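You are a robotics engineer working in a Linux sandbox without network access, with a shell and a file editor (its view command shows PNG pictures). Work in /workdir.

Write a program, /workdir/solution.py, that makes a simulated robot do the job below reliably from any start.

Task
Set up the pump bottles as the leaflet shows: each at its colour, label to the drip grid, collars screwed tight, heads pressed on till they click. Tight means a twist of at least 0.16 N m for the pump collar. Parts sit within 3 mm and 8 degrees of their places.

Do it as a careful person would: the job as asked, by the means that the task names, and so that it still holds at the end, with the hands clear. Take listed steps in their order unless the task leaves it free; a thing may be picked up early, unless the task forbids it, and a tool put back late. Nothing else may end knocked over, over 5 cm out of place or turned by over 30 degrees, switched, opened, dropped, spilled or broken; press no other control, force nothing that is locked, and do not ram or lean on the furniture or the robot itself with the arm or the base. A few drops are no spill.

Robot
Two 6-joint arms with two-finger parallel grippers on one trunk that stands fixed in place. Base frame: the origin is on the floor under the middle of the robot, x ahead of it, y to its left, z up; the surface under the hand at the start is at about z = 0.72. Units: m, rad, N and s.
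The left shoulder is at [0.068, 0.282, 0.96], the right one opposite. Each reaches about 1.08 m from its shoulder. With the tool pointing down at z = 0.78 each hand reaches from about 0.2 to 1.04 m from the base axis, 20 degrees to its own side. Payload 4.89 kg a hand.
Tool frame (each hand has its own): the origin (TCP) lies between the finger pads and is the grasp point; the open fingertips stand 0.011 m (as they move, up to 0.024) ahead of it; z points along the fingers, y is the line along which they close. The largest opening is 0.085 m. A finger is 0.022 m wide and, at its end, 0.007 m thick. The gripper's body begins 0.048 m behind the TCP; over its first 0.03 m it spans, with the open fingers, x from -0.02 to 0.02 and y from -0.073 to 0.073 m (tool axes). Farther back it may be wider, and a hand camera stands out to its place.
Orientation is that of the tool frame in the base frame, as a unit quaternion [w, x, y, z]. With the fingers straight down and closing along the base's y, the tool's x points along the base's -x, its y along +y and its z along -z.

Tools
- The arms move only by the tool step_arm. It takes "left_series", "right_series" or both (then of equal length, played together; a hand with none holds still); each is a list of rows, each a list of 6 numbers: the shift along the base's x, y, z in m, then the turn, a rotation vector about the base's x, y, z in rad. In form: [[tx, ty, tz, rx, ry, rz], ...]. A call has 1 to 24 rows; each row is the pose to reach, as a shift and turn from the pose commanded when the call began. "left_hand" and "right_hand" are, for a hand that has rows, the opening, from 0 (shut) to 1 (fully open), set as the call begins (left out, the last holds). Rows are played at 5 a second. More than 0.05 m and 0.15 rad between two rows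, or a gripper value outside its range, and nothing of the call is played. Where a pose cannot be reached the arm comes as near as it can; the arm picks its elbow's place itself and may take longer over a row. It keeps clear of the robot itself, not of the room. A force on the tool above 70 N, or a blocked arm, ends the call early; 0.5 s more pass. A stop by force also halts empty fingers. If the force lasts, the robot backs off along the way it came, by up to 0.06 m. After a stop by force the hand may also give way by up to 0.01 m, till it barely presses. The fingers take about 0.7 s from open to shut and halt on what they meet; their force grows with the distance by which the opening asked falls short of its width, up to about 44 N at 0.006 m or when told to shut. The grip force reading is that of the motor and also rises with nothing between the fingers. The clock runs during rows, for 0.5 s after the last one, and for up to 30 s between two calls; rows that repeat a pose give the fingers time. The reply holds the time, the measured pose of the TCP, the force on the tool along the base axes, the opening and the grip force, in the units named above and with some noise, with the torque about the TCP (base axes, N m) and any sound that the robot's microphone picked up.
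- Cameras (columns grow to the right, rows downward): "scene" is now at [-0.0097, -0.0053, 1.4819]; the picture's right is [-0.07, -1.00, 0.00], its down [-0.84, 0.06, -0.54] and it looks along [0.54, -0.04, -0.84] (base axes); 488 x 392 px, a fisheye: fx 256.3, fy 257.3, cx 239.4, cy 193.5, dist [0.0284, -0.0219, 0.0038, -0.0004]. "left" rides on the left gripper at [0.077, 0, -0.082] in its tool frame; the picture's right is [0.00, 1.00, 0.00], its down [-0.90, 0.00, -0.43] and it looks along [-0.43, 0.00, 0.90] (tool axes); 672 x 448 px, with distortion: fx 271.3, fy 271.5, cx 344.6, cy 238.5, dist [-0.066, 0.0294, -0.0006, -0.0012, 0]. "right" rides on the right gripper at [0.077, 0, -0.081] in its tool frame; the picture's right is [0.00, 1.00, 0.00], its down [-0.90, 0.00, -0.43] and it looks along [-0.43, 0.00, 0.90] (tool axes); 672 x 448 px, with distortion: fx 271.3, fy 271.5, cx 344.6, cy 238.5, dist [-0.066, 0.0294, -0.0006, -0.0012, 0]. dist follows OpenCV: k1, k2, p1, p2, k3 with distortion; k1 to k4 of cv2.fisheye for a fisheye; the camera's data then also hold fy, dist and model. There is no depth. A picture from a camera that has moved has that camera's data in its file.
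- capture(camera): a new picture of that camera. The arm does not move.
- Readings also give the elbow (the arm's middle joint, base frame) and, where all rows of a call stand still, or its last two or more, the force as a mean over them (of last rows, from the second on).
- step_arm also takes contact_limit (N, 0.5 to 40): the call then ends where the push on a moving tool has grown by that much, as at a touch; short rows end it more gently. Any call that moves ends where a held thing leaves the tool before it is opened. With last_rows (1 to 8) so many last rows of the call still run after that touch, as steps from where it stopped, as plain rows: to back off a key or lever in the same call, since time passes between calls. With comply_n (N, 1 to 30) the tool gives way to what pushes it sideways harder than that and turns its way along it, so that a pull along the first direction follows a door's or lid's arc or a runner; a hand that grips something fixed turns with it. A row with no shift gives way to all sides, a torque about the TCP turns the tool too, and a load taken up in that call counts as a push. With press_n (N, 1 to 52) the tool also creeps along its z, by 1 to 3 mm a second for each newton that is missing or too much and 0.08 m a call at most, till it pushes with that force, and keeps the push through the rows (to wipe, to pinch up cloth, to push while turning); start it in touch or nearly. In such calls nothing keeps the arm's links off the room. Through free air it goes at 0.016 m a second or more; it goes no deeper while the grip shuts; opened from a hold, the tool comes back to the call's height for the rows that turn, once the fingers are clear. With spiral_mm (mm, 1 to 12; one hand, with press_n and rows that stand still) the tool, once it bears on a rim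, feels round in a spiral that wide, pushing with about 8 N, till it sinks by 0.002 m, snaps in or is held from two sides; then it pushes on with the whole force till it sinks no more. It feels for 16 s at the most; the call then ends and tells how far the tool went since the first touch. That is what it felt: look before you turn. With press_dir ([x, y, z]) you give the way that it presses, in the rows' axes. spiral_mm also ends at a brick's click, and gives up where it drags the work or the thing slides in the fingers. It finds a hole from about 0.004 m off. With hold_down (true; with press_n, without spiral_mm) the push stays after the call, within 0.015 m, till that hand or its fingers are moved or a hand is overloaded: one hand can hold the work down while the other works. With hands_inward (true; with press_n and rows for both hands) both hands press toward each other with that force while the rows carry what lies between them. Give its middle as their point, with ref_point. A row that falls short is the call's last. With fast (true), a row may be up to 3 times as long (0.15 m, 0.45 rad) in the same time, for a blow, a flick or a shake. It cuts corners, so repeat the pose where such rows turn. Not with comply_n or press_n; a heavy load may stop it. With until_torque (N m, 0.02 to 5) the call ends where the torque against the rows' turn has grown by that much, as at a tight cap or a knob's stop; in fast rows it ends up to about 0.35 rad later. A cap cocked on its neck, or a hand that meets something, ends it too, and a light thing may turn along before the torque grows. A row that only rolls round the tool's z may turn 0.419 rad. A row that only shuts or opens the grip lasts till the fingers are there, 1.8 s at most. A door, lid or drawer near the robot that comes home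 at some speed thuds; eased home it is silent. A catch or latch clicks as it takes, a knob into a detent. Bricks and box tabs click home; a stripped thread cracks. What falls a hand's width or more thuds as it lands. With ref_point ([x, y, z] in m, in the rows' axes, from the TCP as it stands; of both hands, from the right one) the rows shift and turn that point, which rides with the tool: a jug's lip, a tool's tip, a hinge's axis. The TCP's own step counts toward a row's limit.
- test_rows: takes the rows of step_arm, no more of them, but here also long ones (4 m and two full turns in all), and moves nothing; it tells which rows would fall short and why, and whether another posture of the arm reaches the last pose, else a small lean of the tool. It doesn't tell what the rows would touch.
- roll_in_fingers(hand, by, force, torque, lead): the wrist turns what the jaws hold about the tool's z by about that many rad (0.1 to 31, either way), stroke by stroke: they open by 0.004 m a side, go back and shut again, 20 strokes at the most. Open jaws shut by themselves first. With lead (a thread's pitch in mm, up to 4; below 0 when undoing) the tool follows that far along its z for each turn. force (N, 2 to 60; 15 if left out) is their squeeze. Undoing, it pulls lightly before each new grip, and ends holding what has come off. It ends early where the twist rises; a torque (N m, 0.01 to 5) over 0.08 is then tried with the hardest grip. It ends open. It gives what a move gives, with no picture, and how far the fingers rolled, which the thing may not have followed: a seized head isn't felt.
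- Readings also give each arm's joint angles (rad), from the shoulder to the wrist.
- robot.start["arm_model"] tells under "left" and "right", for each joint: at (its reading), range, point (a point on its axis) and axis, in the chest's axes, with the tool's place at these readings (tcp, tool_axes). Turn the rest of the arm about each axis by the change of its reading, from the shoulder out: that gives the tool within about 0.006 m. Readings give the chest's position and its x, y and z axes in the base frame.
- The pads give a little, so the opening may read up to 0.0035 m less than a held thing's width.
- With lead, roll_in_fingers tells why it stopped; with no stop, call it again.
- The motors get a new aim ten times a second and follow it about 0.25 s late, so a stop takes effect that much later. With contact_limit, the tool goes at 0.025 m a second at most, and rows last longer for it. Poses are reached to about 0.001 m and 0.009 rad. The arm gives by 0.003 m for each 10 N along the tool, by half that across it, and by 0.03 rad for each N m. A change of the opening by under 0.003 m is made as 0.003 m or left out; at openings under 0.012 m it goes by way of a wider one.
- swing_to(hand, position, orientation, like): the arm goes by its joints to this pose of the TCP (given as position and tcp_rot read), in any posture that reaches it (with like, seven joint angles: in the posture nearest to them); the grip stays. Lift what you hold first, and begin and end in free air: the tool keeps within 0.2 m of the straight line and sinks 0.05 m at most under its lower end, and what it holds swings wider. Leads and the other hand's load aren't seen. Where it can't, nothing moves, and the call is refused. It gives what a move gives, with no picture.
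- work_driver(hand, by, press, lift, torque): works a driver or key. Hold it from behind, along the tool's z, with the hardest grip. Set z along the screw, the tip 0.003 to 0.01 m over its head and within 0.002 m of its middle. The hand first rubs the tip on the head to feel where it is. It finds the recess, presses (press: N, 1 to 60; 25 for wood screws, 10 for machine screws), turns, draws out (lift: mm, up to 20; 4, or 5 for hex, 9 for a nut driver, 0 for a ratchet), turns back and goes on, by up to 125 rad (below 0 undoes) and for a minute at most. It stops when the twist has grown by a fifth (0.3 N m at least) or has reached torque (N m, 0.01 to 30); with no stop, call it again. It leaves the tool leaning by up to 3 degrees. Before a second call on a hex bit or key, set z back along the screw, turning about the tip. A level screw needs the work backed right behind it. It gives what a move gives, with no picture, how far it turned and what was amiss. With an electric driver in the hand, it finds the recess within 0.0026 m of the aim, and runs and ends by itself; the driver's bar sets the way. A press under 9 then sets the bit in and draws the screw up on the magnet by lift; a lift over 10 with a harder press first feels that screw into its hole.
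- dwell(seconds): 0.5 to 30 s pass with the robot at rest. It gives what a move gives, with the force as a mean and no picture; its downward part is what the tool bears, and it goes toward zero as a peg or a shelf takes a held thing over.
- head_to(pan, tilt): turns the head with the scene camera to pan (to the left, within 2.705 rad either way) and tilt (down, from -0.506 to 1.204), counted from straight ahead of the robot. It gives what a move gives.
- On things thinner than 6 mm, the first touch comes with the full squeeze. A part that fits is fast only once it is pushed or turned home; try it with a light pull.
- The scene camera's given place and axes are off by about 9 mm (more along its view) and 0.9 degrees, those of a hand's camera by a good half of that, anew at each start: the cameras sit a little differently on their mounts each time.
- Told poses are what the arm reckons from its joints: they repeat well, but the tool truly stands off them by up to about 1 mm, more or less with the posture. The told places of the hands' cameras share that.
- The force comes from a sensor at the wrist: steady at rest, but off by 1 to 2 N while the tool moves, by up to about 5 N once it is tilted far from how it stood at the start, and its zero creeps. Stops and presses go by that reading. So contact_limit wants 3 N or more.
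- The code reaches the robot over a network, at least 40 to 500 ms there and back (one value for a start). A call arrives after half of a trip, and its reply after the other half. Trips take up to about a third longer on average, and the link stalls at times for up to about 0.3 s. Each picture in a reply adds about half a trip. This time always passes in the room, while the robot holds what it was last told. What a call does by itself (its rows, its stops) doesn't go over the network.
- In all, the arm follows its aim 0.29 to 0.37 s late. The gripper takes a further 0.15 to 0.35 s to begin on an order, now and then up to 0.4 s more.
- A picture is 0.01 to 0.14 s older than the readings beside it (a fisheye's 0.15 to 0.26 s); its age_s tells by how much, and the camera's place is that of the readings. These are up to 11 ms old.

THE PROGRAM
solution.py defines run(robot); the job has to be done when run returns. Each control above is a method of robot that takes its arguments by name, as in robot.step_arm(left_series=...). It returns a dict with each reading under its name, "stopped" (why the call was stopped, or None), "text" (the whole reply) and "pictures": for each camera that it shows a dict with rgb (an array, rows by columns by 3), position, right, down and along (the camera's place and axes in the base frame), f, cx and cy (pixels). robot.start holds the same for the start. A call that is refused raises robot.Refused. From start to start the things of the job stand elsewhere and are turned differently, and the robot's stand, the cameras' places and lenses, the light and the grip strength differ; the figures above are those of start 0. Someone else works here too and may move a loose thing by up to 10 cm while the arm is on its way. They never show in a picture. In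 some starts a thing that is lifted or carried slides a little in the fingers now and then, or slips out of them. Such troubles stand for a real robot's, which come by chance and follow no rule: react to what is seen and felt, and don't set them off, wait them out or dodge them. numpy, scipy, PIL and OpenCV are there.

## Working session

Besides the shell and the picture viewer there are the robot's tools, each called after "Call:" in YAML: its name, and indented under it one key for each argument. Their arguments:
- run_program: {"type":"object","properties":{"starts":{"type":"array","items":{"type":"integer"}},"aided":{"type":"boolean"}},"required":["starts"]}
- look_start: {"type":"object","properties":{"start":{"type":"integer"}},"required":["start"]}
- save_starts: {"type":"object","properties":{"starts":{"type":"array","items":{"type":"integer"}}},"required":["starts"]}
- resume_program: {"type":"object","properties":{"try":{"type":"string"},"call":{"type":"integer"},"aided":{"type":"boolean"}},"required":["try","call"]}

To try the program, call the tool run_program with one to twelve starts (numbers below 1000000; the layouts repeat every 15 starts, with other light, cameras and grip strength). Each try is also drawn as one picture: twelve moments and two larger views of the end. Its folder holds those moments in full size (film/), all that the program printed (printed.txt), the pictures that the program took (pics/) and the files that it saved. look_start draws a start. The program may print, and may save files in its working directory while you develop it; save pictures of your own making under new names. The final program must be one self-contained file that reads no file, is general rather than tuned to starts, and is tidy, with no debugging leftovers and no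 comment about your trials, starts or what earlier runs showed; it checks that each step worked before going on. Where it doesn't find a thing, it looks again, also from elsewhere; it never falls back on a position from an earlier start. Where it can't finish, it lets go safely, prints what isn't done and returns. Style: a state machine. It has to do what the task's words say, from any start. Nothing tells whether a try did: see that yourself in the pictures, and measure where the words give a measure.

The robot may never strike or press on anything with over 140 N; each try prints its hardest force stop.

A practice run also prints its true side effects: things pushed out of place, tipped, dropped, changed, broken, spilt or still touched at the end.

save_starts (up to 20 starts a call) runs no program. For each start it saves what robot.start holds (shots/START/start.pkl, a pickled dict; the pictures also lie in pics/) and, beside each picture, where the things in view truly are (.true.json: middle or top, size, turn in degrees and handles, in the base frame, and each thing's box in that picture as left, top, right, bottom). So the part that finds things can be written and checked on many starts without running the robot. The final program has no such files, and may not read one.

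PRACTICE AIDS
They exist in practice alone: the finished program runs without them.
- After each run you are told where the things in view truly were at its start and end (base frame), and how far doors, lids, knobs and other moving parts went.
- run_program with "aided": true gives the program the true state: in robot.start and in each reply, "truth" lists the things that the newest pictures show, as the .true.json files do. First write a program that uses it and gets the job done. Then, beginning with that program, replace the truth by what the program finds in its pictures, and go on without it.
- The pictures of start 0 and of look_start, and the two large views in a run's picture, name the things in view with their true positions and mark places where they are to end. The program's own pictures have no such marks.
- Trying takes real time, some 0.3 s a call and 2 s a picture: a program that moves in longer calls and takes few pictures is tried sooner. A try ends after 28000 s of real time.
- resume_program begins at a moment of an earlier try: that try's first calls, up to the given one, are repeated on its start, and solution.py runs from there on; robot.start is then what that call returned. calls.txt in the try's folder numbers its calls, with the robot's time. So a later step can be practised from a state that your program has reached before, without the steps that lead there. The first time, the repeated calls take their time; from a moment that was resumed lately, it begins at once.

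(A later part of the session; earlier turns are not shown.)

```bash
cd /workdir && cat src/e_arm.py; cat dev/trace.py
```

```text
# ----------------------------------------------------------------------------------------------
# The arms
# ----------------------------------------------------------------------------------------------

FULL_OPENING = 0.085
SHOULDER = np.array([0.06, 0.42, 0.96])     # where the first two axes of the left arm meet
LONGEST_STRETCH = 0.803
JOINT_RADIUS = 0.065
GIVE = 0.5 * MM                             # how far the arm yields to a newton along the tool


def tool_axes(heading, tilt=0.0):
    """The tool pointing down, then leant by tilt toward a heading; its camera trails behind."""
    return turn(EZ * heading) @ turn(-EY * tilt) @ np.diag([-1.0, 1.0, -1.0])


class Posture:
    """How the left arm stands for a pose of its tool."""

    def __init__(self, tool):
        along = tool.R[:, 2]
        wrist = tool.p - along * 0.242
        x, y, _ = wrist - SHOULDER
        self.bearing = np.arctan2(y, x) + np.arcsin(min(0.134 / np.hypot(x, y), 1))
        across = turn(EZ * self.bearing) @ EY
        link = unit(np.cross(along, across))
        bend = wrist - 0.1 * link
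        self.joints = np.array([tool.p - along * 0.17, wrist, bend, bend + 0.127 * across])
        self.stretch = np.linalg.norm(np.cross(bend - SHOULDER, across))    # of upper arm and forearm
        self.roll = np.arctan2(-link @ tool.R[:, 1], -link @ tool.R[:, 0])  # of the wrist's last joint
        self.possible = self.stretch < LONGEST_STRETCH and abs(self.roll) < 2.8 and abs(along @ across) < 0.9


def reachable(tool, rise):
    """Whether the arm reaches a pose, and one that much higher."""
    return Posture(tool).possible and Posture(tool.raised(rise)).possible


def within_reach(tool):
    """The pose, drawn toward the shoulder as far as the arm's length demands."""
    for _ in range(100):
        if Posture(tool).stretch < LONGEST_STRETCH:
            break
        tool = tool.shifted(unit((SHOULDER - tool.p) * (1, 1, 0)) * 4 * MM)
    return tool


def backed(tool, height):
    """The pose that much higher on the line along which the open fingers come and go."""
    way = EZ - tool.R[:, 2]
    return tool.shifted(way * height / way[2])


class Stopped(Exception):
    """A move ended early that was not meant to."""


class Arm:
    def __init__(self, robot, side):
        self.robot, self.side = robot, side
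        self.reply = robot.start
        self.pose = self.measured()
        self.mount = Pose()
        self.told_mounts = []
        self._note_camera(robot.start["pictures"][side])

    def reading(self, name):
        return np.array(self.reply[f"{self.side}_{name}"])

    def measured(self):
        w, x, y, z = self.reading("tcp_rot")
        return Pose(self.reading("position"), Rotation.from_quat([x, y, z, w]).as_matrix())

    @property
    def opening(self):
        return float(self.reading("opening"))

    @property
    def wrist(self):
        return self.reading("joint angles")[-1]

    @property
    def push(self):
        return self.reading("ft_force")[2]

    @property
    def twist(self):
        return self.reading("ft_torque")[2]

    @property
    def heard_click(self):
        sounds = [line for line in self.reply["text"].splitlines() if "heard" in line]
        return any("snap" in line or "click" in line for line in sounds)

    def _note_camera(self, picture):
        """Average the camera's told place on the tool; it then gives the tool's pose with less noise."""
        told = told_pose(picture)
        self.told_mounts.append(self.measured().inverse() @ told)
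        turns = Rotation.from_matrix([m.R for m in self.told_mounts])
        self.told_mount = Pose(np.median([m.p for m in self.told_mounts], 0), turns.mean().as_matrix())
        self.pose = told @ self.told_mount.inverse()

    def look(self):
        picture = self.robot.capture(camera=self.side)["pictures"][self.side]
        self._note_camera(picture)
        return View(picture, self.mount, [(gripper_shape(round(self.opening, 4)), self.pose)])

    def vantage(self, point, heading, tilt, distance):
        """The tool's pose from which the camera sees a point from this far, clear of the fingers."""
        axes = tool_axes(heading, tilt)
        camera = Pose(R=axes) @ self.told_mount
        return within_reach(Pose(point - camera.at(unit(np.array([0, -0.14, 1])) * distance), axes))

    def step(self, rows, opening=None, **options):
        """One call with rows that count from the pose commanded last; tells whether they ran to their end."""
        options[f"{self.side}_series"] = np.asarray(rows, float).tolist()
        if opening is not None:
            options[f"{self.side}_hand"] = float(np.clip(opening / FULL_OPENING, 0, 1))
        self.reply = self.robot.step_arm(**options)
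        self.pose = self.measured()
        if self.reply["stopped"] and not options.keys() & {"contact_limit", "until_torque", "press_n"}:
            raise Stopped(self.reply["stopped"])
        return not self.reply["stopped"]

    def rest(self, rows=3, **options):
        return self.step(np.zeros((rows, 6)), **options)

    def set_fingers(self, opening):
        self.rest(1, opening=opening)

    def move(self, *goals, stride=0.04, rest=2, **options):
        """Go through the goals in straight lines, a stride for each row, and rest at the last."""
        poses, start = [], self.pose
        for goal in goals:
            spin = turn_of(goal.R @ start.R.T)
            n = int(max(start.distance(goal) / stride, np.linalg.norm(spin) / 0.125)) + 1
            poses += [Pose(start.p + (goal.p - start.p) * k / n, turn(spin * k / n) @ start.R) for k in range(1, n + 1)]
            start = goal
        poses += [start] * rest
        for first in range(0, len(poses), 24):
            batch = poses[first:first + 24]
            if not self.step([np.r_[p.p - self.pose.p, turn_of(p.R @ self.pose.R.T)] for p in batch], **options):
                return False
            if self.pose.distance(batch[-1]) < 1.5 * MM:
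                self.pose = batch[-1]
        return True

    def travel(self, goal, height, **options):
        """Go to a pose by way of a height, turning the way that the wrist's range allows."""
        start, end = (within_reach(p.raised(max(height - p.p[2], 0))) for p in (self.pose, goal))
        first, last = Posture(start), Posture(end)
        spin = last.roll - first.roll + wrap(last.bearing - first.bearing)
        lean = turn_of(end.spun(-spin).R @ start.R.T)
        shares = np.linspace(0, 1, int(abs(spin) / 1.2) + 2)
        way = [Pose(start.p + (end.p - start.p) * k, turn(lean * k) @ start.R).spun(spin * k) for k in shares]
        self.move(*map(within_reach, way), goal, **options)
        if self.pose.distance(goal) > 10 * MM:
            raise Stopped("the arm fell short")

    def roll(self, angle, rise=0.0, pace=0.4, **options):
        """Turn the upright tool about its axis in one call, rising evenly."""
        n = int(np.ceil(abs(angle) / pace - 1e-6)) or 1
        shares = np.minimum(np.arange(1, min(n + 2, 24) + 1) / n, 1)
        return self.step(np.outer(shares, (0, 0, rise, 0, 0, angle)), **options)

    def ease(self, free_push):
        """Back off until the tool no longer bears on what is under it."""
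        for _ in range(3):
            if self.push - free_push > 2:
                self.move(self.pose.raised(0.9 * GIVE * (self.push - free_push)))


# ---- development trace (not part of the final program)
import time as _time
_log=open('trace.txt','w')
def _say(*a): print(*a,file=_log,flush=True)
def _f(p): return '%s y%.1f l%.1f'%((p.p*1e3).round(1),p.yaw/DEG,p.lean/DEG)
_names={id(v):k for k,v in list(globals().items()) if isinstance(v,Shape)}
def _nm(s): return _names.get(id(s)) or _names[id(s.parts[0][0])]+'+%d'%(len(s.parts)-1)
_quiet=[0]; _fits=[]; _depth=[0]; _n=[0]; _job=[None]
_fit_shape,_find=fit_shape,find
def fit_shape(shape,pose,*a,**k):
    f=_fit_shape(shape,pose,*a,**k)
    if not _depth[0] and not (_quiet[0] and not isinstance(shape,Assembly)): _say('    fit',_nm(shape),'d',((f.pose.p-pose.p)*1e3).round(1),(turn_of(f.pose.R@pose.R.T)/DEG).round(1),'n',f.count,'s %.2f'%f.support)
    _fits.append(f)
    return f
def find(look,views,*a,**k):
    _depth[0]+=1; t=_time.process_time(); r=_find(look,views,*a,**k); _depth[0]-=1
    _say('    find',_nm(look.shape),'%.1fs'%(_time.process_time()-t),' | '.join('%s n%d s%.2f'%(_f(f.pose),f.count,f.support) for f in r)); return r
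_step,_look=Arm.step,Arm.look
def _step2(s,rows,opening=None,**o):
    try: return _step(s,rows,opening,**dict(o))
    finally:
        _n[0]+=1; r=s.reply; extra=[l for l in r['text'].split('\n') if not l.startswith(('left_','right_','chest','head pan','clock','left joints','right joints'))]
        _say('  #%d t%.0f'%(_n[0],r['clock']),'r%d'%len(rows),'' if opening is None else 'o=%.0f'%(opening*1e3),' '.join('%s=%s'%(k[:5],v) for k,v in o.items() if k!='press_dir'),(s.pose.p*1e3).round(1),'j%.2f'%s.wrist,'F',r[s.side+'_ft_force'],'Tz %.2f'%s.twist,'o%.1f'%(s.opening*1e3),' '.join(extra).replace('(left hand)','').replace('the force on the tool changed by as much as was asked','touch')[:150])
def _look2(s):
    _n[0]+=1; _say('  #%d look'%_n[0]); return _look(s)
Arm.step,Arm.look=_step2,_look2
_plan,_layby=Planner.plan,Planner.layby; _pd=[0]
def _tool(T): P=Posture(T); return 'heading %.0f tilt %.0f stretch %.3f roll %.2f'%(np.arctan2(-T.R[0,1],T.R[1,1])/DEG,np.sign(T.R[2,0])*-(np.pi-T.lean)/DEG,P.stretch,P.roll)
def _plan2(s,pose):
    t=_time.process_time(); _pd[0]+=1; p=_plan(s,pose); _pd[0]-=1
    if not _pd[0]: _say('    plan %.1fs'%(_time.process_time()-t),_f(pose),p and _tool(p.take)+' cost %.1f w %.1f'%(p.cost,p.width*1e3))
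    return p
def _layby2(s,plan):
    t=_time.process_time(); _pd[0]+=1; p=_layby(s,plan); _pd[0]-=1
    if not _pd[0]: _say('    layby %.1fs'%(_time.process_time()-t),p and _f(p)+' '+_tool(p@plan.grip))
    return p
Planner.plan,Planner.layby=_plan2,_layby2
_tfind=Tumbled.find; _recs=[]
import pickle as _pk
def _tfind2(s,views,centre,radius,screens,hints=()):
    _depth[0]+=1; t=_time.process_time(); r=_tfind(s,views,centre,radius,screens,hints); _depth[0]-=1
    _say('    tumbled',_nm(s.shape),'%.1fs'%(_time.process_time()-t),' | '.join('%s n%d s%.2f'%(_f(f.pose),f.count,f.support) for f in r))
    _recs.append(dict(call=_n[0],n=len(views),shape=_nm(s.shape),feature=s.feature,centre=centre,radius=radius,screens=[(_nm(a),b.p,b.R) for a,b in screens],hints=[(b.p,b.R) for b in hints],mount=(views[0].mount.p,views[0].mount.R),found=[(f.pose.p,f.pose.R,f.support) for f in r]))
    _pk.dump(_recs,open('tumbled.pkl','wb')); return r
Tumbled.find=_tfind2
def _wrap(name):
    m=getattr(Job,name)
    def w(s):
        _job[0]=s; _say(name.upper(),s.visits[State[name.upper()]],s.step.name if s.step else ''); return m(s)
    setattr(Job,name,w)
for _s in State:
    if _s is not State.DONE: _wrap(_s.name.lower())
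_fl,_ex=Job.follow_load,Job.examine
def _fl2(s,view):
    _quiet[0]=1; _fits.clear(); a=s.load()[0][1]; _fl(s,view); b=s.load()[0][1]; _quiet[0]=0; T=s.arm.pose.R
    _say('    load',_nm(s.thing.shape),'d',((b.p-a.p)@T*1e3).round(1),(turn_of(b.R@a.R.T)@T/DEG).round(1),'n',_fits[0].count,'firm %.2f best %.2f'%(_fits[0].support,max(f.support for f in _fits)))
def _ex2(s,step):
    _quiet[0]=1; seat,f=_ex(s,step); _quiet[0]=0; p=step.kind.turned_like(f.pose,seat)
    _say('    exam',_nm(step.kind.shape),'d',((p.p-seat.p)*1e3).round(1),(turn_of(p.R@seat.R.T)/DEG).round(1),'n',f.count,'s %.2f'%f.support); return seat,f
Job.follow_load,Job.examine=_fl2,_ex2
_sweep=Planner.sweep
def _sweep2(s,shape,pose):
    t=_time.process_time(); p=_sweep(s,shape,pose)
    _say('    sweep %.1fs'%(_time.process_time()-t),_f(pose),p and _tool(p[0])+' shift %s'%((p[1].p-p[0].p)*1e3).round())
    return p
Planner.sweep=_sweep2
```

```bash
cd /workdir && ls runs/052_start103 runs/052_start103/pics | head -80; cut -c1-220 runs/052_start103/calls.txt | sed -n 60,110p
```

```text
runs/052_start103:
calls.txt
film
film.png
pics
printed.txt
solution.py

runs/052_start103/pics:
000_left.json
000_left.png
000_right.json
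000_right.png
000_scene.json
000_scene.png
004_left.json
004_left.png
006_left.json
006_left.png
009_left.json
009_left.png
011_left.json
011_left.png
014_left.json
014_left.png
016_left.json
016_left.png
019_left.json
019_left.png
021_left.json
021_left.png
024_left.json
024_left.png
026_left.json
026_left.png
029_left.json
029_left.png
032_left.json
032_left.png
039_left.json
039_left.png
042_left.json
042_left.png
050_left.json
050_left.png
052_left.json
052_left.png
055_left.json
055_left.png
061_left.json
061_left.png
063_left.json
063_left.png
072_left.json
072_left.png
075_left.json
075_left.png
077_left.json
077_left.png
083_left.json
083_left.png
086_left.json
086_left.png
094_left.json
094_left.png
096_left.json
096_left.png
099_left.json
099_left.png
107_left.json
107_left.png
109_left.json
109_left.png
111_left.json
111_left.png
115_left.json
115_left.png
117_left.json
117_left.png
119_left.json
60 167.3 s capture
61 170.5 s step_arm
62 172.2 s step_arm
63 173.5 s step_arm
64 177.1 s step_arm
65 177.3 s capture
66 185.6 s step_arm
67 185.8 s capture
68 188.4 s step_arm
69 190.7 s step_arm
70 193.8 s step_arm
71 195.3 s step_arm
72 196.8 s step_arm
73 200.8 s step_arm
74 201.0 s capture
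75 206.8 s step_arm
76 207.0 s capture
77 209.5 s step_arm
78 209.8 s capture
79 213.0 s step_arm
80 214.8 s step_arm
81 216.2 s step_arm
82 217.7 s step_arm
83 219.6 s step_arm
84 225.2 s step_arm
85 225.4 s capture
86 230.1 s step_arm
87 230.3 s capture
88 235.0 s step_arm
89 235.2 s capture
90 263.8 s step_arm
91 265.5 s step_arm
92 265.7 s capture
93 270.4 s step_arm
94 270.7 s capture
95 275.4 s step_arm
96 275.6 s capture
97 302.7 s step_arm
98 303.9 s step_arm
99 304.1 s capture
100 307.6 s step_arm
101 307.8 s capture
102 311.3 s step_arm
103 311.5 s capture
104 314.6 s step_arm
105 314.8 s capture
106 318.9 s step_arm
107 319.1 s capture
108 323.2 s step_arm
109 323.4 s capture
110 358.9 s step_arm
```

```bash
cd /workdir && cat src/b_shapes.py src/c_view.py
```

```text
# ----------------------------------------------------------------------------------------------
# The things of the job. Each stands on its frame's origin; label, spout and grid face its -y.
# ----------------------------------------------------------------------------------------------

TABLE_Z = 0.720
TRAY_Z = TABLE_Z + 4 * MM
RACK_Z = TABLE_Z + 93 * MM
POCKET_X = (-75.0, 0.0, 75.0)
POCKET_Y = 32.15
GRID_Y = -43.0
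STAND_FLOOR = 12.0
STAND_TOP = 40.0
BAR_PITCH = 9.31
BOTTLE_HEIGHT = 114.0
COLLAR_SEAT, THREAD_START = 102.0, 110.8
HEAD_SEAT, STEM_TOP = 136.0, 145.0
THREAD_LEAD = 3 * MM / (2 * np.pi)
RACK_SPAN = 130.0
COLOURS = ("teal", "orange", "purple")


def stand_shape():
    s = Shape(4)
    s.block((-117, -2, 0), (117, 69, STAND_TOP))
    s.block((-117, -68.7, 0), (117, 69, STAND_FLOOR))
    s.block((-100.5, GRID_Y - 23.5, 0), (100.5, GRID_Y + 23.5, 16.6))
    s.block((-95.8, GRID_Y - 18.8, STAND_FLOOR), (95.8, GRID_Y + 18.8, 30), hollow=True)
    for x in POCKET_X:
        s.block((x - 23.2, POCKET_Y - 23.2, STAND_FLOOR), (x + 23.2, POCKET_Y + 23.2, 60), hollow=True)
        s.rectangle((x, POCKET_Y, STAND_TOP), (23.2, 0, 0), (0, 23.2, 0))
        s.rectangle((x, 1.87, STAND_TOP + 0.2), (20, 0, 0), (0, 4.27, 0))
        s.line((x - 19, -2.4, 24.4), (x + 19, -2.4, 24.4))
        for side in (-20, 20):
            s.line((x + side, -2.4, 24.4), (x + side, -2.4, STAND_TOP))
    s.line((-117, 69, STAND_TOP), (117, 69, STAND_TOP))
    for side in (-117, 117):
        s.line((side, -2, STAND_TOP), (side, 69, STAND_TOP))
        s.line((side, -68.7, STAND_FLOOR), (side, -2, STAND_FLOOR))
    s.rectangle((0, GRID_Y, 16.6), (95.8, 0, 0), (0, 18.8, 0))
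    s.rectangle((0, GRID_Y, 16.6), (100.5, 0, 0), (0, 23.5, 0))
    return s


def grid_shape():
    s = Shape(6)
    s.rounded_block((-94, -18.1, 0), (94, 18.1, 13.8), 2.5)
    for x in np.arange(-9, 10) * BAR_PITCH:
        s.rectangle((x, 0, 13.8), (2.35, 0, 0), (0, 15.5, 0))
    return s


def bottle_shape():
    s = Shape(3)
    s.rounded_block((-22.55, -22.55, 0), (22.55, 22.55, 98.2), 5.4)
    s.rectangle((0, -22.7, 64), (16.6, 0, 0), (0, 0, 21.15))
    s.spacing = 1.5 * MM
    s.drum(97, BOTTLE_HEIGHT, 12)
    s.drum(98, 120, 8, hollow=True)
    s.circle(BOTTLE_HEIGHT, 8)
    s.circle(BOTTLE_HEIGHT - 0.3, 12)
    s.line((0, 0, 100), (0, 0, 113), 12)
    return s


def insert_shape(whole=True):
    """Its origin is under the flange, where it hangs in the rack or in a bottle."""
    s = Shape(1.5)
    for bottom, top, radius in ((0, 3, 12), (0, 17, 7), (14, 31, 3.5), (-29, 2, 7.25), (-84, -26, 2.3)):
        if whole or bottom >= 0:
            s.rounded_drum(bottom, top, radius, 1)
    return s


def collar_shape(whole=True):
    """Its side mirrors what is around it, so an upright one is best placed by its top alone."""
    s = Shape(1.5)
    s.drum(0, 17, 15.15)
    s.drum(-1, 30, 7.3, hollow=True)
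    s.circle(17, 15.15)
    s.circle(17, 7.3)
    if whole:
        s.drum(0, 16, 16.1)
        s.drum(-1, 15, 12.6, hollow=True)
        s.circle(0, 16.1)
        s.circle(0, 12.6)
    return s


def head_shape():
    s = Shape(1.5)
    s.drum(0, 17, 10.35, 1.25)
    s.circle(17, 10.35, 1.25, 1)
    s.circle(0, 10.35, 0.5, -1)
    s.circle(0, 3.8)
    s.line((0, 0, 0), (0, 0, 15.75), 10.35)
    s.block((-2.8, -27, 10.4), (2.8, 0, 16), 2.8)
    s.line((0, -11, 13.2), (0, -23.5, 13.2), 2.8)
    s.line((0, -24, 12.9), (0, -27.5, 10.25), 2.8)
    s.line((-2.5, -28.4, 10.25), (2.5, -28.4, 10.25))
    return s


def rack_shape():
    """The bridge in which the inserts hang; its origin is on its top."""
    s = Shape()
    s.block((-95, -18, -12), (95, 18, -1.5))
    for side in (-91, 91):
        s.block((side - 4, -18, -89), (side + 4, 18, -1.5))
    return s


def tray_shape():
    """Its rim."""
    s = Shape(4)
    s.block((-120, -140, 0), (120, 140, 15.5))
    s.block((-116, -136, -5), (116, 136, 40), hollow=True)
    s.rectangle((0, 0, 15.7), (120, 0, 0), (0, 140, 0), trim=12)
    return s


def leaflet_shape():
    """A card that leans back; its origin is under its foot."""
    s = Shape(10)
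    s.wedge((-210, 0, 0), (210, 153, 265))
    s.rectangle((0, 76.5, 133.5), (210, 0, 0), (0, 76.5, 131.5))
    return s


def fingertip(opening):
    """How far the fingertips stand ahead of the TCP at this opening."""
    link = 57.15 * MM
    return 24.3 * MM - link + np.sqrt(link ** 2 - (opening / 2 - 5.2 * MM) ** 2)


@lru_cache
def gripper_shape(opening, with_camera=False):
    """In the tool's frame."""
    s = Shape()
    if with_camera:
        s.block((30, -25, -115), (100, 25, -65))
    half, tip = opening / 2 / MM, fingertip(opening) / MM
    for side in (-1, 1):
        for width, inner, outer, back, front in ((11, half, half + 7.5, tip - 38, tip),
                                                 (8, half + 1, half + 13.5, tip - 50, tip - 7),
                                                 (19, half + 2, half + 17, tip - 60, tip - 42),
                                                 (19, min(half + 2, half / 2 + 9), 70, tip - 100, tip - 54)):
            s.block((-width, min(side * inner, side * outer), back), (width, max(side * inner, side * outer), front))
    s.block((-30, -40, -130), (30, 40, -68))
    return s


STAND, RACK, TRAY, LEAFLET = stand_shape(), rack_shape(), tray_shape(), leaflet_shape()
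GRID, BOTTLE, HEAD = grid_shape(), bottle_shape(), head_shape()
INSERT, INSERT_TOP = insert_shape(), insert_shape(whole=False)
COLLAR, COLLAR_TOP = collar_shape(), collar_shape(whole=False)


# ----------------------------------------------------------------------------------------------
# Pictures, and fitting shapes to their edges
# ----------------------------------------------------------------------------------------------

def told_pose(picture):
    axes = np.column_stack([picture["right"], picture["down"], picture["along"]])
    return Pose(picture["position"], Rotation.from_matrix(axes).as_matrix())


class View:
    """A picture of a hand camera. The mount is the camera's true pose in its told pose."""

    def __init__(self, picture, mount, screens=()):
        self.rgb = np.asarray(picture["rgb"], np.float32)
        gain = np.clip(195 / max(np.percentile(self.rgb.mean(-1), 90), 1), 1, 3)
        self.smooth = cv2.GaussianBlur(self.rgb * np.float32(gain), (0, 0), 0.6)
        self.told = told_pose(picture)
        self.camera = self.told @ mount
        self.focal = np.array([picture["f"], picture["fy"]])
        self.centre = np.array([picture["cx"], picture["cy"]])
        self.dist = np.array(picture["dist"], float)
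        self.size = np.array(self.rgb.shape[1::-1])
        self.screens = list(screens)

    @property
    def mount(self):
        return self.told.inverse() @ self.camera

    @cached_property
    def features(self):
        """Maps of how teal, purple, orange, blue, colourless and dark the picture is."""
        level = np.log(self.smooth + 8)
        red, blue = level[..., 0] - level[..., 1], level[..., 2] - level[..., 1]
        maps = {"teal": ramp(-red - np.maximum(blue, 0), 0.18, 0.5),
                "purple": ramp(np.minimum(2 * red, blue), 0.12, 0.32),
                "orange": ramp(np.minimum(1.5 * red, -blue), 0.42, 0.58),
                "blue": ramp(np.minimum(-red, 1.3 * blue), 0.08, 0.18),
                "grey": 1 - ramp(np.hypot(red, blue), 0.1, 0.25),
                "dark": -level.mean(-1)}
        maps["vivid"] = np.max([maps[colour] for colour in COLOURS], axis=0)
        return maps

    def feature(self, name, points):
        return self.sample(self.project(points), self.features[name])

    def without(self, things):
        """This view with nothing counted as grey where these things or its own screens show."""
        kept = np.ones(self.rgb.shape[:2], np.float32)
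        for shape, pose in (*self.screens, *things):
            points = pose.at(shape.skin)
            points = points[self.inside(self.project(points), -20)]
            radii = self.focal[0] * shape.grain / np.linalg.norm(points - self.camera.p, axis=1)
            for pixel, radius in zip(np.rint(self.project(points)).astype(int).tolist(), radii):
                cv2.circle(kept, pixel, round(radius), 0, cv2.FILLED)
        view = copy(self)
        view.features = {**self.features, "grey": kept * self.features["grey"]}
        return view

    def patchiness(self, name, points, size):
        """How much a feature stands out at these points as a patch of about this size."""
        spread = size * self.focal[0] / (self.camera.p[2] - points[:, 2].mean())
        inner, outer = (cv2.GaussianBlur(self.features[name], (0, 0), share * spread) for share in (0.3, 1.0))
        pixels = self.project(points)
        return self.sample(pixels, inner - outer) * self.inside(pixels)

    def project(self, points, camera=None):
        local = (camera or self.camera).local(points)
        xy = np.clip(local[..., :2] / np.maximum(local[..., 2:], 1e-4), -3, 3)
        x, y = xy[..., 0], xy[..., 1]
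        k1, k2, p1, p2, k3 = self.dist
        r2 = x * x + y * y
        gain = 1 + r2 * (k1 + r2 * (k2 + r2 * k3))
        bent = np.stack([x * gain + 2 * p1 * x * y + p2 * (r2 + 2 * x * x),
                         y * gain + 2 * p2 * x * y + p1 * (r2 + 2 * y * y)], -1)
        return bent * self.focal + self.centre

    def inside(self, pixels, border=3):
        return np.all((pixels >= border) & (pixels <= self.size - 1 - border), axis=-1)

    def sample(self, pixels, image=None):
        image = self.smooth if image is None else image
        flat = np.asarray(pixels, np.float32).reshape(-1, 2)
        padded = np.resize(flat, (len(flat) // 1024 + 1, 1024, 2))
        values = cv2.remap(image, padded, None, cv2.INTER_LINEAR, borderMode=cv2.BORDER_REPLICATE)
        return values.reshape(-1, *image.shape[2:])[:len(flat)].reshape(*pixels.shape[:-1], *image.shape[2:])

    def sees(self, points, screens=()):
        """Which points lie in the picture with none of the known things before them."""
        seen = self.inside(self.project(points))
        for shape, pose in (*self.screens, *screens):
            seen &= ~shape.hides(pose.local(points), pose.local(self.camera.p), 1.2 * MM)
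        return seen

    def outline(self, shape, pose, screens=()):
        """The shape's visible edge points (own frame), their pixels and the edges' normals there."""
        points, tangents = shape.edges(pose.local(self.camera.p))
        keep = self.sees(pose.at(points), screens)
        points, tangents = points[keep], tangents[keep]
        pixels = self.project(pose.at(points))
        along = unit(self.project(pose.at(points + tangents * 1e-4)) - pixels)
        return points, pixels, along[:, ::-1] * (1, -1)

    def find_edges(self, pixels, normals, reach):
        """Offset of the best edge within reach of each pixel along its normal, and its strength."""
        offsets = np.arange(-reach - 1.5, reach + 1.6, 0.5)
        along = normals[:, ::-1] * (1, -1)
        line = pixels[:, None] + offsets[:, None] * normals[:, None]
        profile = sum(self.sample(line + side * along[:, None]) for side in (-1.2, 0, 1.2)) / 3
        slope = np.linalg.norm(profile[:, 2:] - profile[:, :-2], axis=-1)
        before, here, after = slope[:, :-2], slope[:, 1:-1], slope[:, 2:]
        offsets = offsets[2:-2]
        worth = np.where((here >= before) & (here > after), np.sqrt(here), 0) * np.exp(-0.7 * (offsets / reach) ** 2)
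        best = np.arange(len(pixels)), worth.argmax(1)
        curve = np.minimum(before[best] - 2 * here[best] + after[best], -1e-6)
        found = offsets[best[1]] + 0.25 * (before[best] - after[best]) / curve
        strength = np.where(worth[best] > 0, here[best], 0)
        return np.where(strength > 0, found, 0), strength


@dataclass
class Fit:
    """Outcome of a fit: the pose, how many edge points were expected and the share that was found."""
    pose: Pose
    count: int
    support: float

    @property
    def evidence(self):
        return self.count * (self.support - 0.35)


def fit_shape(shape, pose, views, freedoms, reaches=(5, 3, 2, 1.5), screens=(), mount_spread=None):
    """Move a shape within its freedoms until its edges lie on those of the pictures.

    With mount_spread the camera's mount is fitted along with it and the views are updated.
    """
    freedoms = np.array(freedoms)
    n = len(freedoms)
    amounts = np.zeros(n + (0 if mount_spread is None else 6))
    first_mount = views[0].mount

    def poses(x):
        if mount_spread is None:
            return pose.twisted(x[:n] @ freedoms), first_mount
        change = x[n:] * mount_spread
        return pose.twisted(x[:n] @ freedoms), first_mount @ Pose(change[:3], turn(change[3:]))

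    def misses(x, matches):
        placed, mount = poses(x)
        return np.concatenate([np.sum((view.project(placed.at(points), view.told @ mount) - found) * normals, 1)
                               for view, points, normals, found in matches])

    for reach in reaches:
        matches, strengths = [], []
        for view in views:
            points, pixels, normals = view.outline(shape, poses(amounts)[0], screens)
            if len(points):
                offsets, strength = view.find_edges(pixels, normals, reach)
                matches.append((view, points, normals, pixels + offsets[:, None] * normals))
                strengths.append(strength)
        if not matches:
            return Fit(pose, 0, 0.0)
        strength = np.concatenate(strengths)
        trust = np.clip((strength - 3) / 20, 0, 1)
        miss = misses(amounts, matches)
        slopes = np.column_stack([(misses(amounts + 1e-3 * e, matches) - miss) / 1e-3 for e in np.eye(len(amounts))])
        step = np.zeros(len(amounts))
        for scale in reach * np.array([0.8, 0.6, 0.4, 0.3, 0.25, 0.25]):
            weights = trust / (1 + ((miss + slopes @ step) / scale) ** 2) ** 2
            weighted = slopes.T * weights
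            step = -np.linalg.solve(weighted @ slopes + np.eye(len(step)), weighted @ miss + amounts)
        amounts = amounts + step
        if mount_spread is not None:
            for view in views:
                view.camera = view.told @ poses(amounts)[1]
    found = (np.abs(misses(amounts, matches)) < 0.8) & (strength > 7)
    return Fit(poses(amounts)[0], len(found), found.mean())
```

```bash
cd /workdir && cat src/d_search.py; sed -n 75,200p src/a_geom.py; ls dev
```

```text
# ----------------------------------------------------------------------------------------------
# Finding things: spotted by their colours, then placed by their edges
# ----------------------------------------------------------------------------------------------

RANDOM = np.random.default_rng(0)
FLOORS = (TRAY_Z, TABLE_Z)
QUARTER_TURNS = tuple(Pose().spun(k * np.pi / 2) for k in (1, 2, 3))
BAR_SHIFTS = tuple(Pose((k * BAR_PITCH * MM, 0, 0)) for k in (-2, -1, 1, 2))


def ring(radius, z, count=8):
    angle = np.arange(count) * 2 * np.pi / count
    return [(radius * np.cos(a), radius * np.sin(a), z) for a in angle]


def dots(xs, ys, zs):
    return list(lattice(xs, ys, zs))


class Clue:
    """A feature that is stronger, by about the full amount, at some points of a thing than at others (mm)."""

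    def __init__(self, feature, inside, outside, full, needed=True):
        self.feature, self.least = feature, -np.inf if needed else 0.4
        self.points = np.array(inside + outside) * MM
        self.weights = np.r_[np.ones(len(inside)) / len(inside), -np.ones(len(outside)) / max(len(outside), 1)] / full

    def rate(self, view, origins, yaws):
        ratings, (x, y, z) = np.zeros(len(origins)), self.points.T
        for first in range(0, len(origins), 2000):
            batch = slice(first, first + 2000)
            c, s = np.cos(yaws[batch, None]), np.sin(yaws[batch, None])
            points = origins[batch, None] + np.stack([c * x - s * y, s * x + c * y, 0 * c + z], -1)
            ratings[batch] = view.feature(self.feature, points) @ self.weights
        return np.clip(ratings, self.least, 1.5)

    def at(self, view, pose):
        return self.rate(view, pose.p[None], np.array([pose.yaw]))[0]


@dataclass(eq=False)
class Look:
    """How a thing looks. Its first clue doesn't depend on how it is turned."""
    shape: Shape
    clues: list
    yaws: range         # degrees: the turns that look different
    floors: tuple       # the heights at which it stands in a tray and outside
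    support: float      # the share of its edges that must be found
    spacing: float      # how near two of them can stand
    lookalikes: tuple = ()  # other poses, in its own frame, that are easily taken for the true one
    reaches: tuple = (5, 3, 2, 1.5)     # pixels: how far from where it was spotted its edges are sought
    grain: float = 2 * MM   # between the places at which it is sought
    telltales: tuple = ()   # clues that tell it from its lookalikes, beside its edges
    flaws: tuple = ()       # clues that show only if it isn't upright

    def merit(self, fit, views):
        return fit.evidence + sum(60 * clue.at(view, fit.pose) for clue in self.telltales for view in views)

    def flawed(self, fit, views, screens):
        return any(clue.at(view, fit.pose) > 1 for clue in self.flaws for view in views
                   if view.sees(fit.pose.at(clue.points), screens).all())


def bottle_look(colour):
    label = Clue("grey", dots((-13, 13), -22.7, (48, 64, 80)), dots((-20, 20), -22.7, (48, 64, 80)), 0.5, needed=False)
    return Look(BOTTLE, [
        Clue(colour, ring(17, 98), ring(42, 98), 0.7),
        Clue("vivid", ring(14, 3), [], 0.8),
        Clue("dark", ring(3, 114, 4), ring(10, 114), 0.3, needed=False),
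        Clue(colour, dots((-19, 0, 19), (-19, 19), 98) + dots((-19, 19), 0, 98),
             dots((-28, 28), (-12, 12), 98) + dots((-12, 12), (-28, 28), 98), 0.6),
        label], range(0, 360, 6), FLOORS, 0.5, 40 * MM, QUARTER_TURNS, telltales=(label,))


TABS = [dots((x - 14, x, x + 14), (1, 3), STAND_TOP) for x in POCKET_X]
STAND_LOOK = Look(STAND, [
    Clue("vivid", ring(2, STAND_TOP, 3), ring(27, STAND_TOP, 6), 0.7),
    *[Clue("vivid", tab, dots((x - 27, x + 27), 2, STAND_TOP) + dots(x, -22, STAND_TOP), 0.8)
      for tab, x in zip(TABS, POCKET_X)],
    Clue("dark", dots(POCKET_X, (22, 42), STAND_TOP), dots(POCKET_X, (-38, -48), STAND_FLOOR), 0.3, needed=False)],
    range(0, 360, 2), (TABLE_Z,), 0.55, 130 * MM, reaches=(8, 5, 3, 2, 1.5))
GRID_LOOK = Look(GRID, [
    Clue("grey", ring(10, 14, 4), ring(45, 14), 0.7),
    Clue("grey", dots(range(-80, 81, 40), (-13, 13), 14), dots(range(-80, 81, 40), (-27, 27), 10), 0.9),
    *[Clue("grey", dots(side * np.array([86, 90, 93]), (-8, 8), 14),
           dots(side * np.array([98, 101, 105]), (-8, 8), 10), 0.8) for side in (-1, 1)]],
    range(0, 180, 3), FLOORS, 0.55, 100 * MM, BAR_SHIFTS, telltales=(
        Clue("dark", *(dots(np.array([-a, 1 - a, a - 1, a]) * BAR_PITCH, (-8, 0, 8), 13.8) for a in (9.5, 9)), 1),))
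INSERT_LOOK = Look(INSERT_TOP, [
    Clue("grey", ring(9, 2), ring(16, 0), 0.8),
    Clue("grey", dots(0, 0, (15, 28)), [], 0.9),
    Clue("dark", ring(16, 0), ring(3, 3, 3) + ring(1, 28, 3), 0.3)], range(1), (RACK_Z,), 0.55, 22 * MM)
COLLAR_LOOK = Look(COLLAR_TOP, [
    Clue("dark", ring(3.5, 17, 4), ring(11.3, 17), 1.4),
    Clue("grey", ring(11.3, 17), ring(23, 10), 0.6)], range(1), FLOORS, 0.6, 28 * MM)
HEAD_LOOK = Look(HEAD, [
    Clue("dark", ring(7, 13, 6), ring(20, 9), 0.7),
    Clue("dark", ring(18, 13, 12), ring(7, 13, 6) + ring(26, 13, 6), -0.3),
    Clue("grey", ring(6, 14, 6), ring(20, 9), 0.7),
    Clue("dark", dots(0, (-17, -21, -25), 13), dots((-8, 8), (-17, -21, -25), 13), 0.6)],
    range(0, 360, 6), FLOORS, 0.68, 20 * MM, flaws=(Clue("dark", ring(1.5, 17, 4), ring(7, 17), 0.55),))
TRAY_LOOK = Look(TRAY, [
    Clue("blue", ring(105, 4, 12), ring(200, 0, 12), 0.8),
    *[Clue("blue", dots(side * 110, (-120, -40, 40, 120), 8), dots(side * 130, (-120, -40, 40, 120), 8), 0.8)
      for side in (-1, 1)],
    Clue("blue", dots((-100, 0, 100), (-130, 130), 8), dots((-100, 0, 100), (-150, 150), 8), 0.8)],
    range(0, 180, 3), (TABLE_Z,), 0.4, 200 * MM, reaches=(8, 5, 3, 2, 1.5), grain=6 * MM)
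LEAFLET_LOOK = Look(LEAFLET, [
    Clue("grey", ring(2, 14, 3), ring(45, 14, 12), 0.5),
    Clue("grey", dots(range(-200, 201, 50), 5, 9), dots(range(-200, 201, 50), -12, 0), 0.9),
    *[Clue("grey", dots(side * 203, 8, 14) + dots(side * 203, 23, 40), dots(side * 222, (5, 20), 0), 0.9)
      for side in (-1, 1)]],
    range(0, 360, 3), (TABLE_Z,), 0.4, 400 * MM, reaches=(8, 5, 3, 2, 1.5), grain=8 * MM)


def standing(pose, spread=4 * MM, height=0.4 * MM):
    """The freedoms of a thing that stands upright."""
    return [slide(EX, spread), slide(EY, spread), slide(EZ, height), swing(EZ, pose.p, 8 * DEG)]


def adrift(pose):
    """The freedoms of a thing as seen by a camera whose own pose is in doubt."""
    return standing(pose, 8 * MM, 8 * MM) + [swing(axis, pose.p, 1 * DEG) for axis in (EX, EY)]


def places(centre, radius, grain, heights):
    offsets = np.arange(-radius, radius, grain)
    points = lattice(offsets, offsets, heights)
    return points[np.hypot(points[:, 0], points[:, 1]) < radius] + (centre[0], centre[1], 0)


def spot(look, view, centre, radius, screens, most=5):
    """The places within a circle at which a picture's colours best suit a thing, with their scores."""
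    origins = places(centre, radius, look.grain, look.floors[0])
    middle = EZ * look.clues[0].points[0, 2]
    origins = origins[view.inside(view.project(origins + middle), 8)]
    yaws, score = np.zeros(len(origins)), np.ones(len(origins))
    for number, clue in enumerate(look.clues):
        if number == 1:
            best = np.argsort(-score)[:3000]
            best = np.repeat(best[view.sees(origins[best] + middle, screens)], len(look.yaws))
            origins, score, yaws = origins[best], score[best], np.resize(look.yaws, len(best)) * DEG
        rating = clue.rate(view, origins, yaws)
        origins, yaws, score = (a[rating > 0.3] for a in (origins, yaws, score * rating))
    spots = []
    while len(score) and len(spots) < most:
        best = score.argmax()
        spots.append((score[best], Pose.upright(*origins[best], yaws[best])))
        apart = np.linalg.norm(origins - origins[best], axis=1) > 15 * MM
        apart |= np.abs(wrap(yaws - yaws[best])) > 150 * DEG
        origins, yaws, score = origins[apart], yaws[apart], score[apart]
    return spots


def ranked(fits):
    return sorted(fits, key=lambda fit: -fit.evidence)


def distinct(fits, support, shape, spacing):
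    """The well supported fits, the surest first, and only one for each thing."""
    found, middles = [], []
    for fit in ranked(fits):
        middle = fit.pose.at(shape.middle)
        if fit.support > support and all(np.linalg.norm(other - middle) > spacing for other in middles):
            found.append(fit)
            middles.append(middle)
    return found


def find(look, views, centre, radius, screens=(), hints=(), freedoms=standing):
    """All things of one look within a circle, the surest first. Hints are poses to try in any case."""
    def fit(pose):
        return fit_shape(look.shape, pose, views, freedoms(pose), look.reaches, screens)

    def best_alike(first):
        alike = [first] + [fit(first.pose @ other) for other in look.lookalikes]
        return max(alike, key=lambda other: look.merit(other, views))

    def grounded(pose):
        in_tray = any(shape is TRAY and (np.abs(tray.local(pose.p)) < TRAY.high)[:2].all() for shape, tray in screens)
        return pose.raised(look.floors[0 if in_tray else -1] - pose.p[2])

    fits = []
    spots = sorted((s for view in views for s in spot(look, view, centre, radius, screens)), key=lambda s: -s[0])
    for pose in [*hints, *(grounded(pose) for _, pose in spots[:16])]:
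        if not any(other.pose.distance(pose) < 4 * MM and other.support > look.support + 0.1 for other in fits):
            first = fit(pose)
            if first.evidence > 0:
                best = best_alike(first)
                if best.count > 40 and not look.flawed(best, views, screens):
                    fits.append(best if best is first else best_alike(best))
    return distinct(fits, look.support, look.shape, look.spacing)


@dataclass(eq=False)
class Tumbled:
    """How a thing looks that may have fallen. Angles are in degrees."""
    shape: Shape
    feature: str
    thickness: float
    rests: list         # the ways in which it can lie: how far its axis leans, and its spin about that axis
    lookalikes: tuple
    mirrors: bool = False   # only its upper side shows its own colour
    support: float = 0.74

    @cached_property
    def probes(self):
        """Points within the shape and just around it, from its middle."""
        points = RANDOM.uniform(self.shape.low - 6 * MM, self.shape.high + 6 * MM, (30000, 3))
        depth = self.shape.depth(points)
        return [points[where][:150] - self.shape.middle
                for where in (np.abs(depth - 1.5 * MM) < MM, np.abs(depth + 4 * MM) < 2 * MM)]

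    def rate(self, views, middles, turns):
        """How well each pose lies on the thing's colour, or on white, and how little of it is left around."""
        inner, outer = (points @ turns.swapaxes(1, 2) + middles[:, None] for points in self.probes)
        if self.mirrors:
            inner = np.take_along_axis(inner, np.argsort(-inner[..., 2:], 1)[:, :30], 1)
        return sum(1.6 * np.maximum(view.feature(self.feature, inner), 0.7 * view.feature("grey", inner)).mean(1)
                   - view.feature(self.feature, outer).mean(1) for view in views)

    def climb(self, views, patch, rest):
        """From poses scattered over a patch, vary the best ones less and less; gives a rating and a pose."""
        middles = RANDOM.choice(patch, 500)
        turns = Rotation.from_euler("ZYZ", [(yaw, *rest) for yaw in np.linspace(0, 360, 500)], degrees=True)
        for spread in (1, 0.8, 0.6, 0.4, 0.3, 0.2, 0):
            ratings = self.rate(views, middles, turns.as_matrix())
            best = np.argsort(-ratings)[:10].repeat(15)
            middles = middles[best] + RANDOM.normal(0, spread * self.thickness / 7, (150, 3))
            turns = Rotation.from_rotvec(RANDOM.normal(0, spread * np.array([0.07, 0.07, 0.2]), (150, 3))) * turns[best]
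        return ratings.max(), Pose(middles[0], turns[0].as_matrix()) @ Pose(-self.shape.middle)

    def spot(self, views, centre, radius, screens):
        """Poses that suit the patches of its colour that no known thing accounts for."""
        views = [view.without([thing for thing in screens if thing[0] not in (STAND, TRAY, RACK)]) for view in views]
        middles = places(centre, radius, radius / 80, np.arange(TABLE_Z + 7 * MM, RACK_Z, 4 * MM))
        score = np.sort([view.patchiness(self.feature, middles, self.thickness) for view in views], 0)[:-1].sum(0)
        middles = middles[np.argsort(-score)[:40000]]
        for shape, pose in screens:
            middles = middles[shape.depth(pose.local(middles)) < -4 * MM]
        spots = []
        for _ in range(8):
            near = np.linalg.norm(middles - middles[:1], axis=1) < np.linalg.norm(self.shape.high - self.shape.middle)
            patch, middles = middles[near], middles[~near]
            spots += [self.climb(views, patch[:len(patch) // 4 + 1], rest) for rest in self.rests if len(patch)]
        return [pose for _, pose in sorted(spots, key=lambda rated: -rated[0])[:12]]

    def freedoms(self, pose):
        slides = [slide(axis, 3 * MM) for axis in np.eye(3)]
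        return slides + [swing(axis, pose.at(self.shape.middle), 8 * DEG) for axis in pose.R.T]

    def fit(self, pose, views, screens, reaches=(5, 3, 2, 1.5)):
        return fit_shape(self.shape, pose, views, self.freedoms(pose), reaches, screens)

    def fit_level(self, pose, views, screens):
        """A fit that keeps its lean."""
        freedoms = standing(Pose(pose.at(self.shape.middle)), height=1 * MM)
        return fit_shape(self.shape, pose, views, freedoms, screens=screens)

    def fit_resting(self, middle, views, screens):
        """The best fit of the thing at rest on a floor, with its middle about over a point."""
        fits = []
        for rest, yaw, floor in itertools.product(self.rests, range(0, 360, 20), FLOORS):
            axes = Rotation.from_euler("ZYZ", (yaw, *rest), degrees=True).as_matrix()
            pose = Pose(middle, axes) @ Pose(-self.shape.middle)
            fits.append(self.fit_level(pose.raised(floor - self.shape.lowest(pose)), views, screens))
        return self.fit_level(ranked(fits)[0].pose, views, screens)

    def settle(self, fit, views, screens):
        """Try poses near a fit, and those that look like it, for as long as that brings a gain."""
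        last = -np.inf
        while fit.evidence > last + 8:
            last = fit.evidence
            poses = [fit.pose.twisted(nudge) for nudge in RANDOM.normal(0, 1.5, (8, 6)) @ self.freedoms(fit.pose)]
            poses += [fit.pose @ other for other in self.lookalikes]
            middle = Pose(self.shape.middle)
            poses += [(fit.pose @ middle).spun(angle * DEG) @ middle.inverse() for angle in range(30, 360, 30)]
            fit = ranked([fit] + [self.fit(pose, views, screens) for pose in poses])[0]
        return fit

    def rests_on(self, pose, things):
        """Whether it touches a floor or one of these things."""
        skin = pose.at(self.shape.skin)
        gaps = [-shape.depth(other.local(skin)).max() for shape, other in things]
        return -8 * MM < min(gaps + [skin[:, 2].min() - TRAY_Z]) < 4 * MM

    def find(self, views, centre, radius, screens, hints=()):
        poses = (*hints, *self.spot(views, centre, radius, screens))
        fits = ranked(self.fit(pose, views, screens, (8, 5, 3, 2, 1.5)) for pose in poses)
        resting = distinct(fits, 0.3, self.shape, self.thickness)[:3] if self.mirrors else []
        fits = [self.settle(fit, views, screens) for fit in fits[:4]]
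        fits += [self.fit_resting(fit.pose.at(self.shape.middle), views, screens) for fit in resting]
        fits = [fit for fit in fits if self.rests_on(fit.pose, screens)]
        return distinct(fits, self.support, self.shape, self.thickness)


def upturned(shape):
    """A thing's pose, in its own frame, when turned on its head about its y axis."""
    return Pose(EZ * shape.high[2], turn(EY * np.pi))


def bottle_tumbled(colour):
    end_for_end = Pose(EZ * 98.2 * MM, turn(EY * np.pi))
    return Tumbled(BOTTLE, colour, 45 * MM, [(0, 0), (70, 0), (90, 0), (110, 0)], (*QUARTER_TURNS, end_for_end))


GRID_TUMBLED = Tumbled(GRID, "grey", 36 * MM, [(0, 0), (12, 0), (15, 90)], BAR_SHIFTS)
INSERT_TUMBLED = Tumbled(INSERT, "grey", 16 * MM, [(40, 0), (65, 0), (83, 0), (97, 0), (115, 0)], ())
COLLAR_TUMBLED = Tumbled(COLLAR, "grey", 28 * MM, [(0, 0), (90, 0), (180, 0)], (upturned(COLLAR),),
                         mirrors=True, support=0.6)
HEAD_TUMBLED = Tumbled(HEAD, "grey", 20 * MM, [(0, 0), (90, 16), (90, 164), (180, 0)], (upturned(HEAD),))


def calibrate_mount(views, stand):
    """Correct the views' mount so that the stand shows in one place from all of them; gives the stand's fit."""
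    spread = np.array([5 * MM, 5 * MM, 9 * MM, DEG, DEG, DEG])
    marks = np.array(dots((-100, 0, 100), 55, STAND_TOP) + dots((-100, 100), -55, STAND_FLOOR)) * MM
    sightings = [(view, view.project(fit.pose.at(marks))) for view in views
                 for fit in find(STAND_LOOK, [view], stand.p, 40 * MM, freedoms=adrift)[:1] if fit.support > 0.7]
    if len(sightings) < 3:
        return Fit(stand, 0, 0.0)

    def poses(x):
        return Pose(x[:3], turn(x[3:6])), stand.shifted((x[6], x[7], 0)).spun(x[8])

    def misses(x):
        mount, placed = poses(x)
        return np.r_[np.ravel([view.project(placed.at(marks), view.told @ mount) - seen for view, seen in sightings]),
                     x[:6] / spread]

    mount, stand = poses(least_squares(misses, np.zeros(9), loss="soft_l1", x_scale=0.01).x)
    for view in views:
        view.camera = view.told @ mount
    return fit_shape(STAND, stand, views, standing(stand), (3, 2, 1.5, 1.5), mount_spread=spread)
    def inverse(self):
        return Pose(-self.p @ self.R, self.R.T)

    def at(self, local):
        return np.asarray(local, float) @ self.R.T + self.p

    def local(self, points):
        return (np.asarray(points, float) - self.p) @ self.R

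    def shifted(self, shift):
        return Pose(self.p + shift, self.R)

    def raised(self, height):
        return self.shifted(EZ * height)

    def spun(self, angle):
        """Turned about the vertical through its own origin."""
        return Pose(self.p, turn(EZ * angle) @ self.R)

    def twisted(self, twist):
        """Moved by a twist: the shift of the base's origin, then a rotation vector."""
        spin, at = twist[3:], self.p
        return Pose(at + twist[:3] + np.cross(spin, at), turn(spin) @ self.R)

    @property
    def yaw(self):
        return np.arctan2(self.R[1, 0] - self.R[0, 1], self.R[0, 0] + self.R[1, 1])

    @property
    def lean(self):
        return np.arccos(np.clip(self.R[2, 2], -1, 1))

    def distance(self, other):
        return np.linalg.norm(self.p - other.p)

    def level_distance(self, other):
        return np.linalg.norm(self.p[:2] - other.p[:2])

    def angle(self, other):
        return np.linalg.norm(turn_of(self.R @ other.R.T))


def slide(direction, spread):
    """A freedom of a fit: a shift along a direction, with its expected spread."""
    return np.r_[direction, 0, 0, 0] * spread


def swing(axis, pivot, spread):
    """A freedom of a fit: a turn about an axis through a pivot, with its expected spread."""
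    return np.r_[np.cross(pivot, axis), axis] * spread


# ----------------------------------------------------------------------------------------------
# Shapes: edges to look for, and solids that hide them (given in mm)
# ----------------------------------------------------------------------------------------------

class Shape:
    def __init__(self, spacing=2.0):
        self.spacing = spacing * MM             # between the points of an edge
        self.grain = max(spacing, 4) * MM       # between the points of its skin
        self.points, self.tangents, self.facings = np.zeros((3, 0, 3))
        self.radii = np.zeros(0)
        self.solids, self.hollows = [], []
        self.low, self.high = np.full(3, np.inf), np.full(3, -np.inf)

    def _add(self, points, tangents, radius=0.0, facing=(0, 0, 0)):
        self.points = np.vstack([self.points, points])
        self.tangents = np.vstack([self.tangents, np.broadcast_to(tangents, points.shape)])
        self.facings = np.vstack([self.facings, np.broadcast_to(facing, points.shape)])
        self.radii = np.r_[self.radii, np.full(len(points), radius)]

    def line(self, a, b, radius=0.0, facing=(0, 0, 0)):
        """A sharp edge or, with a radius, the outlines of a rod (of its quarter that faces one way)."""
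        a, b = np.array(a) * MM, np.array(b) * MM
        n = max(1, int(np.linalg.norm(b - a) / self.spacing + 0.37))
        points = a + np.outer((np.arange(n) + 1) / (n + 1), b - a)
        for side in ((1, -1) if radius else (0,)):
            self._add(points, unit(b - a), side * radius * MM, facing)

    def rectangle(self, middle, a, b, trim=1.0):
        middle, a, b = (np.array(v, float) for v in (middle, a, b))
        for along, across in ((a, b), (b, a)):
            along = along - unit(along) * trim
            for side in (-1, 1):
                self.line(middle + side * across - along, middle + side * across + along)

    def circle(self, z, radius, rounding=0.0, upward=1):
        """A sharp circular edge or, with a rounding, the outlines of the rounded upper or lower edge of a drum."""
        n = max(16, 4 * int(1.57 * radius * MM / self.spacing + 0.63))
        angle = (np.arange(n) + 0.5) * 2 * np.pi / n
        outward = np.c_[np.cos(angle), np.sin(angle), np.zeros(n)]
        points = (outward * (radius - rounding) + EZ * (z - upward * rounding)) * MM
        for side in ((1, -1) if rounding else (0,)):
            self._add(points, np.cross(EZ, outward), side * rounding * MM, abs(side) * unit(outward + EZ * upward))

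    def _solid(self, depth, low, high, hollow):
        (self.hollows if hollow else self.solids).append(depth)
        if not hollow:
            self.low, self.high = np.minimum(self.low, low), np.maximum(self.high, high)

    def block(self, low, high, rounding=0.0, hollow=False):
        low, high, r = np.array(low) * MM, np.array(high) * MM, rounding * MM

        def depth(p):
            q = np.abs(p - (low + high) / 2) - (high - low) / 2 + r
            return r - np.linalg.norm(np.maximum(q, 0), axis=-1) - np.minimum(q.max(-1), 0)
        self._solid(depth, low, high, hollow)

    def rounded_block(self, low, high, rounding):
        """A solid block with its outline."""
        self.block(low, high, rounding)
        middle, half = np.add(low, high) / 2, np.subtract(high, low) / 2 - rounding
        for axis, first, second in itertools.product(range(3), (-1, 1), (-1, 1)):
            facing, along = np.roll([0, first, second], axis), np.eye(3)[axis]
            self.line(middle + (facing - along) * half, middle + (facing + along) * half, rounding, unit(facing))

    def drum(self, z0, z1, radius, rounding=0.0, hollow=False):
        z0, z1, radius, r = z0 * MM, z1 * MM, radius * MM, rounding * MM

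        def depth(p):
            a = np.hypot(p[..., 0], p[..., 1]) - radius + r
            b = np.abs(p[..., 2] - (z0 + z1) / 2) - (z1 - z0) / 2 + r
            return r - np.hypot(np.maximum(a, 0), np.maximum(b, 0)) - np.minimum(np.maximum(a, b), 0)
        self._solid(depth, (-radius, -radius, z0), (radius, radius, z1), hollow)

    def rounded_drum(self, z0, z1, radius, rounding):
b10.sh
base.py
crops.py
d1.py
d10.py
d11.py
d12.py
d13.py
d2.py
d20.py
d21.py
d22.py
d23.py
d24.py
d25.py
d26.py
d27.py
d28.py
d3.py
d30.py
d31.py
d32.py
d33.py
d4.py
d5.py
d6.py
d7.py
d8.py
d9.py
dims.py
dragh.py
drop0.py
drop1.py
e30.py
e31.py
e32.py
e40.py
e41.py
e42.py
e43.py
e43h.py
e44.py
e45.py
e46.py
e47.py
e48.py
e49.py
e50.py
e51.py
e52.py
edit.py
exp1.py
exp2.py
exp3.py
exp4.py
gridfit.py
gridfit2.py
gridfit3.py
gridfit4.py
gridfit5.py
kin.py
leaf005.png
leaf007.png
leaf010.png
leaf012.png
leaf014.png
lib.py
m1.png
m13.pkl
m2.png
m3.png
mkdrop.sh
mkexp.sh
mkresume.py
mont.py
mounts.pkl
o.png
o2.png
over.sh
pics.py
r34.py
r34b.py
r35.py
rec.py
scenes.png
seats.py
seg.sh
summ.py
t1.py
t10.py
t11.py
t12.py
t13.py
t14.py
t15.py
t16.py
t17.py
t18.py
t19.py
t2.py
t20.py
t21.py
t22.py
t23.py
t3.py
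t4.py
t5.py
t6.py
t7.py
t8.py
t9.py
touch.py
trace.py
true15.pkl
true17.pkl
true19.pkl
true24.pkl
twist.py
util.py
```

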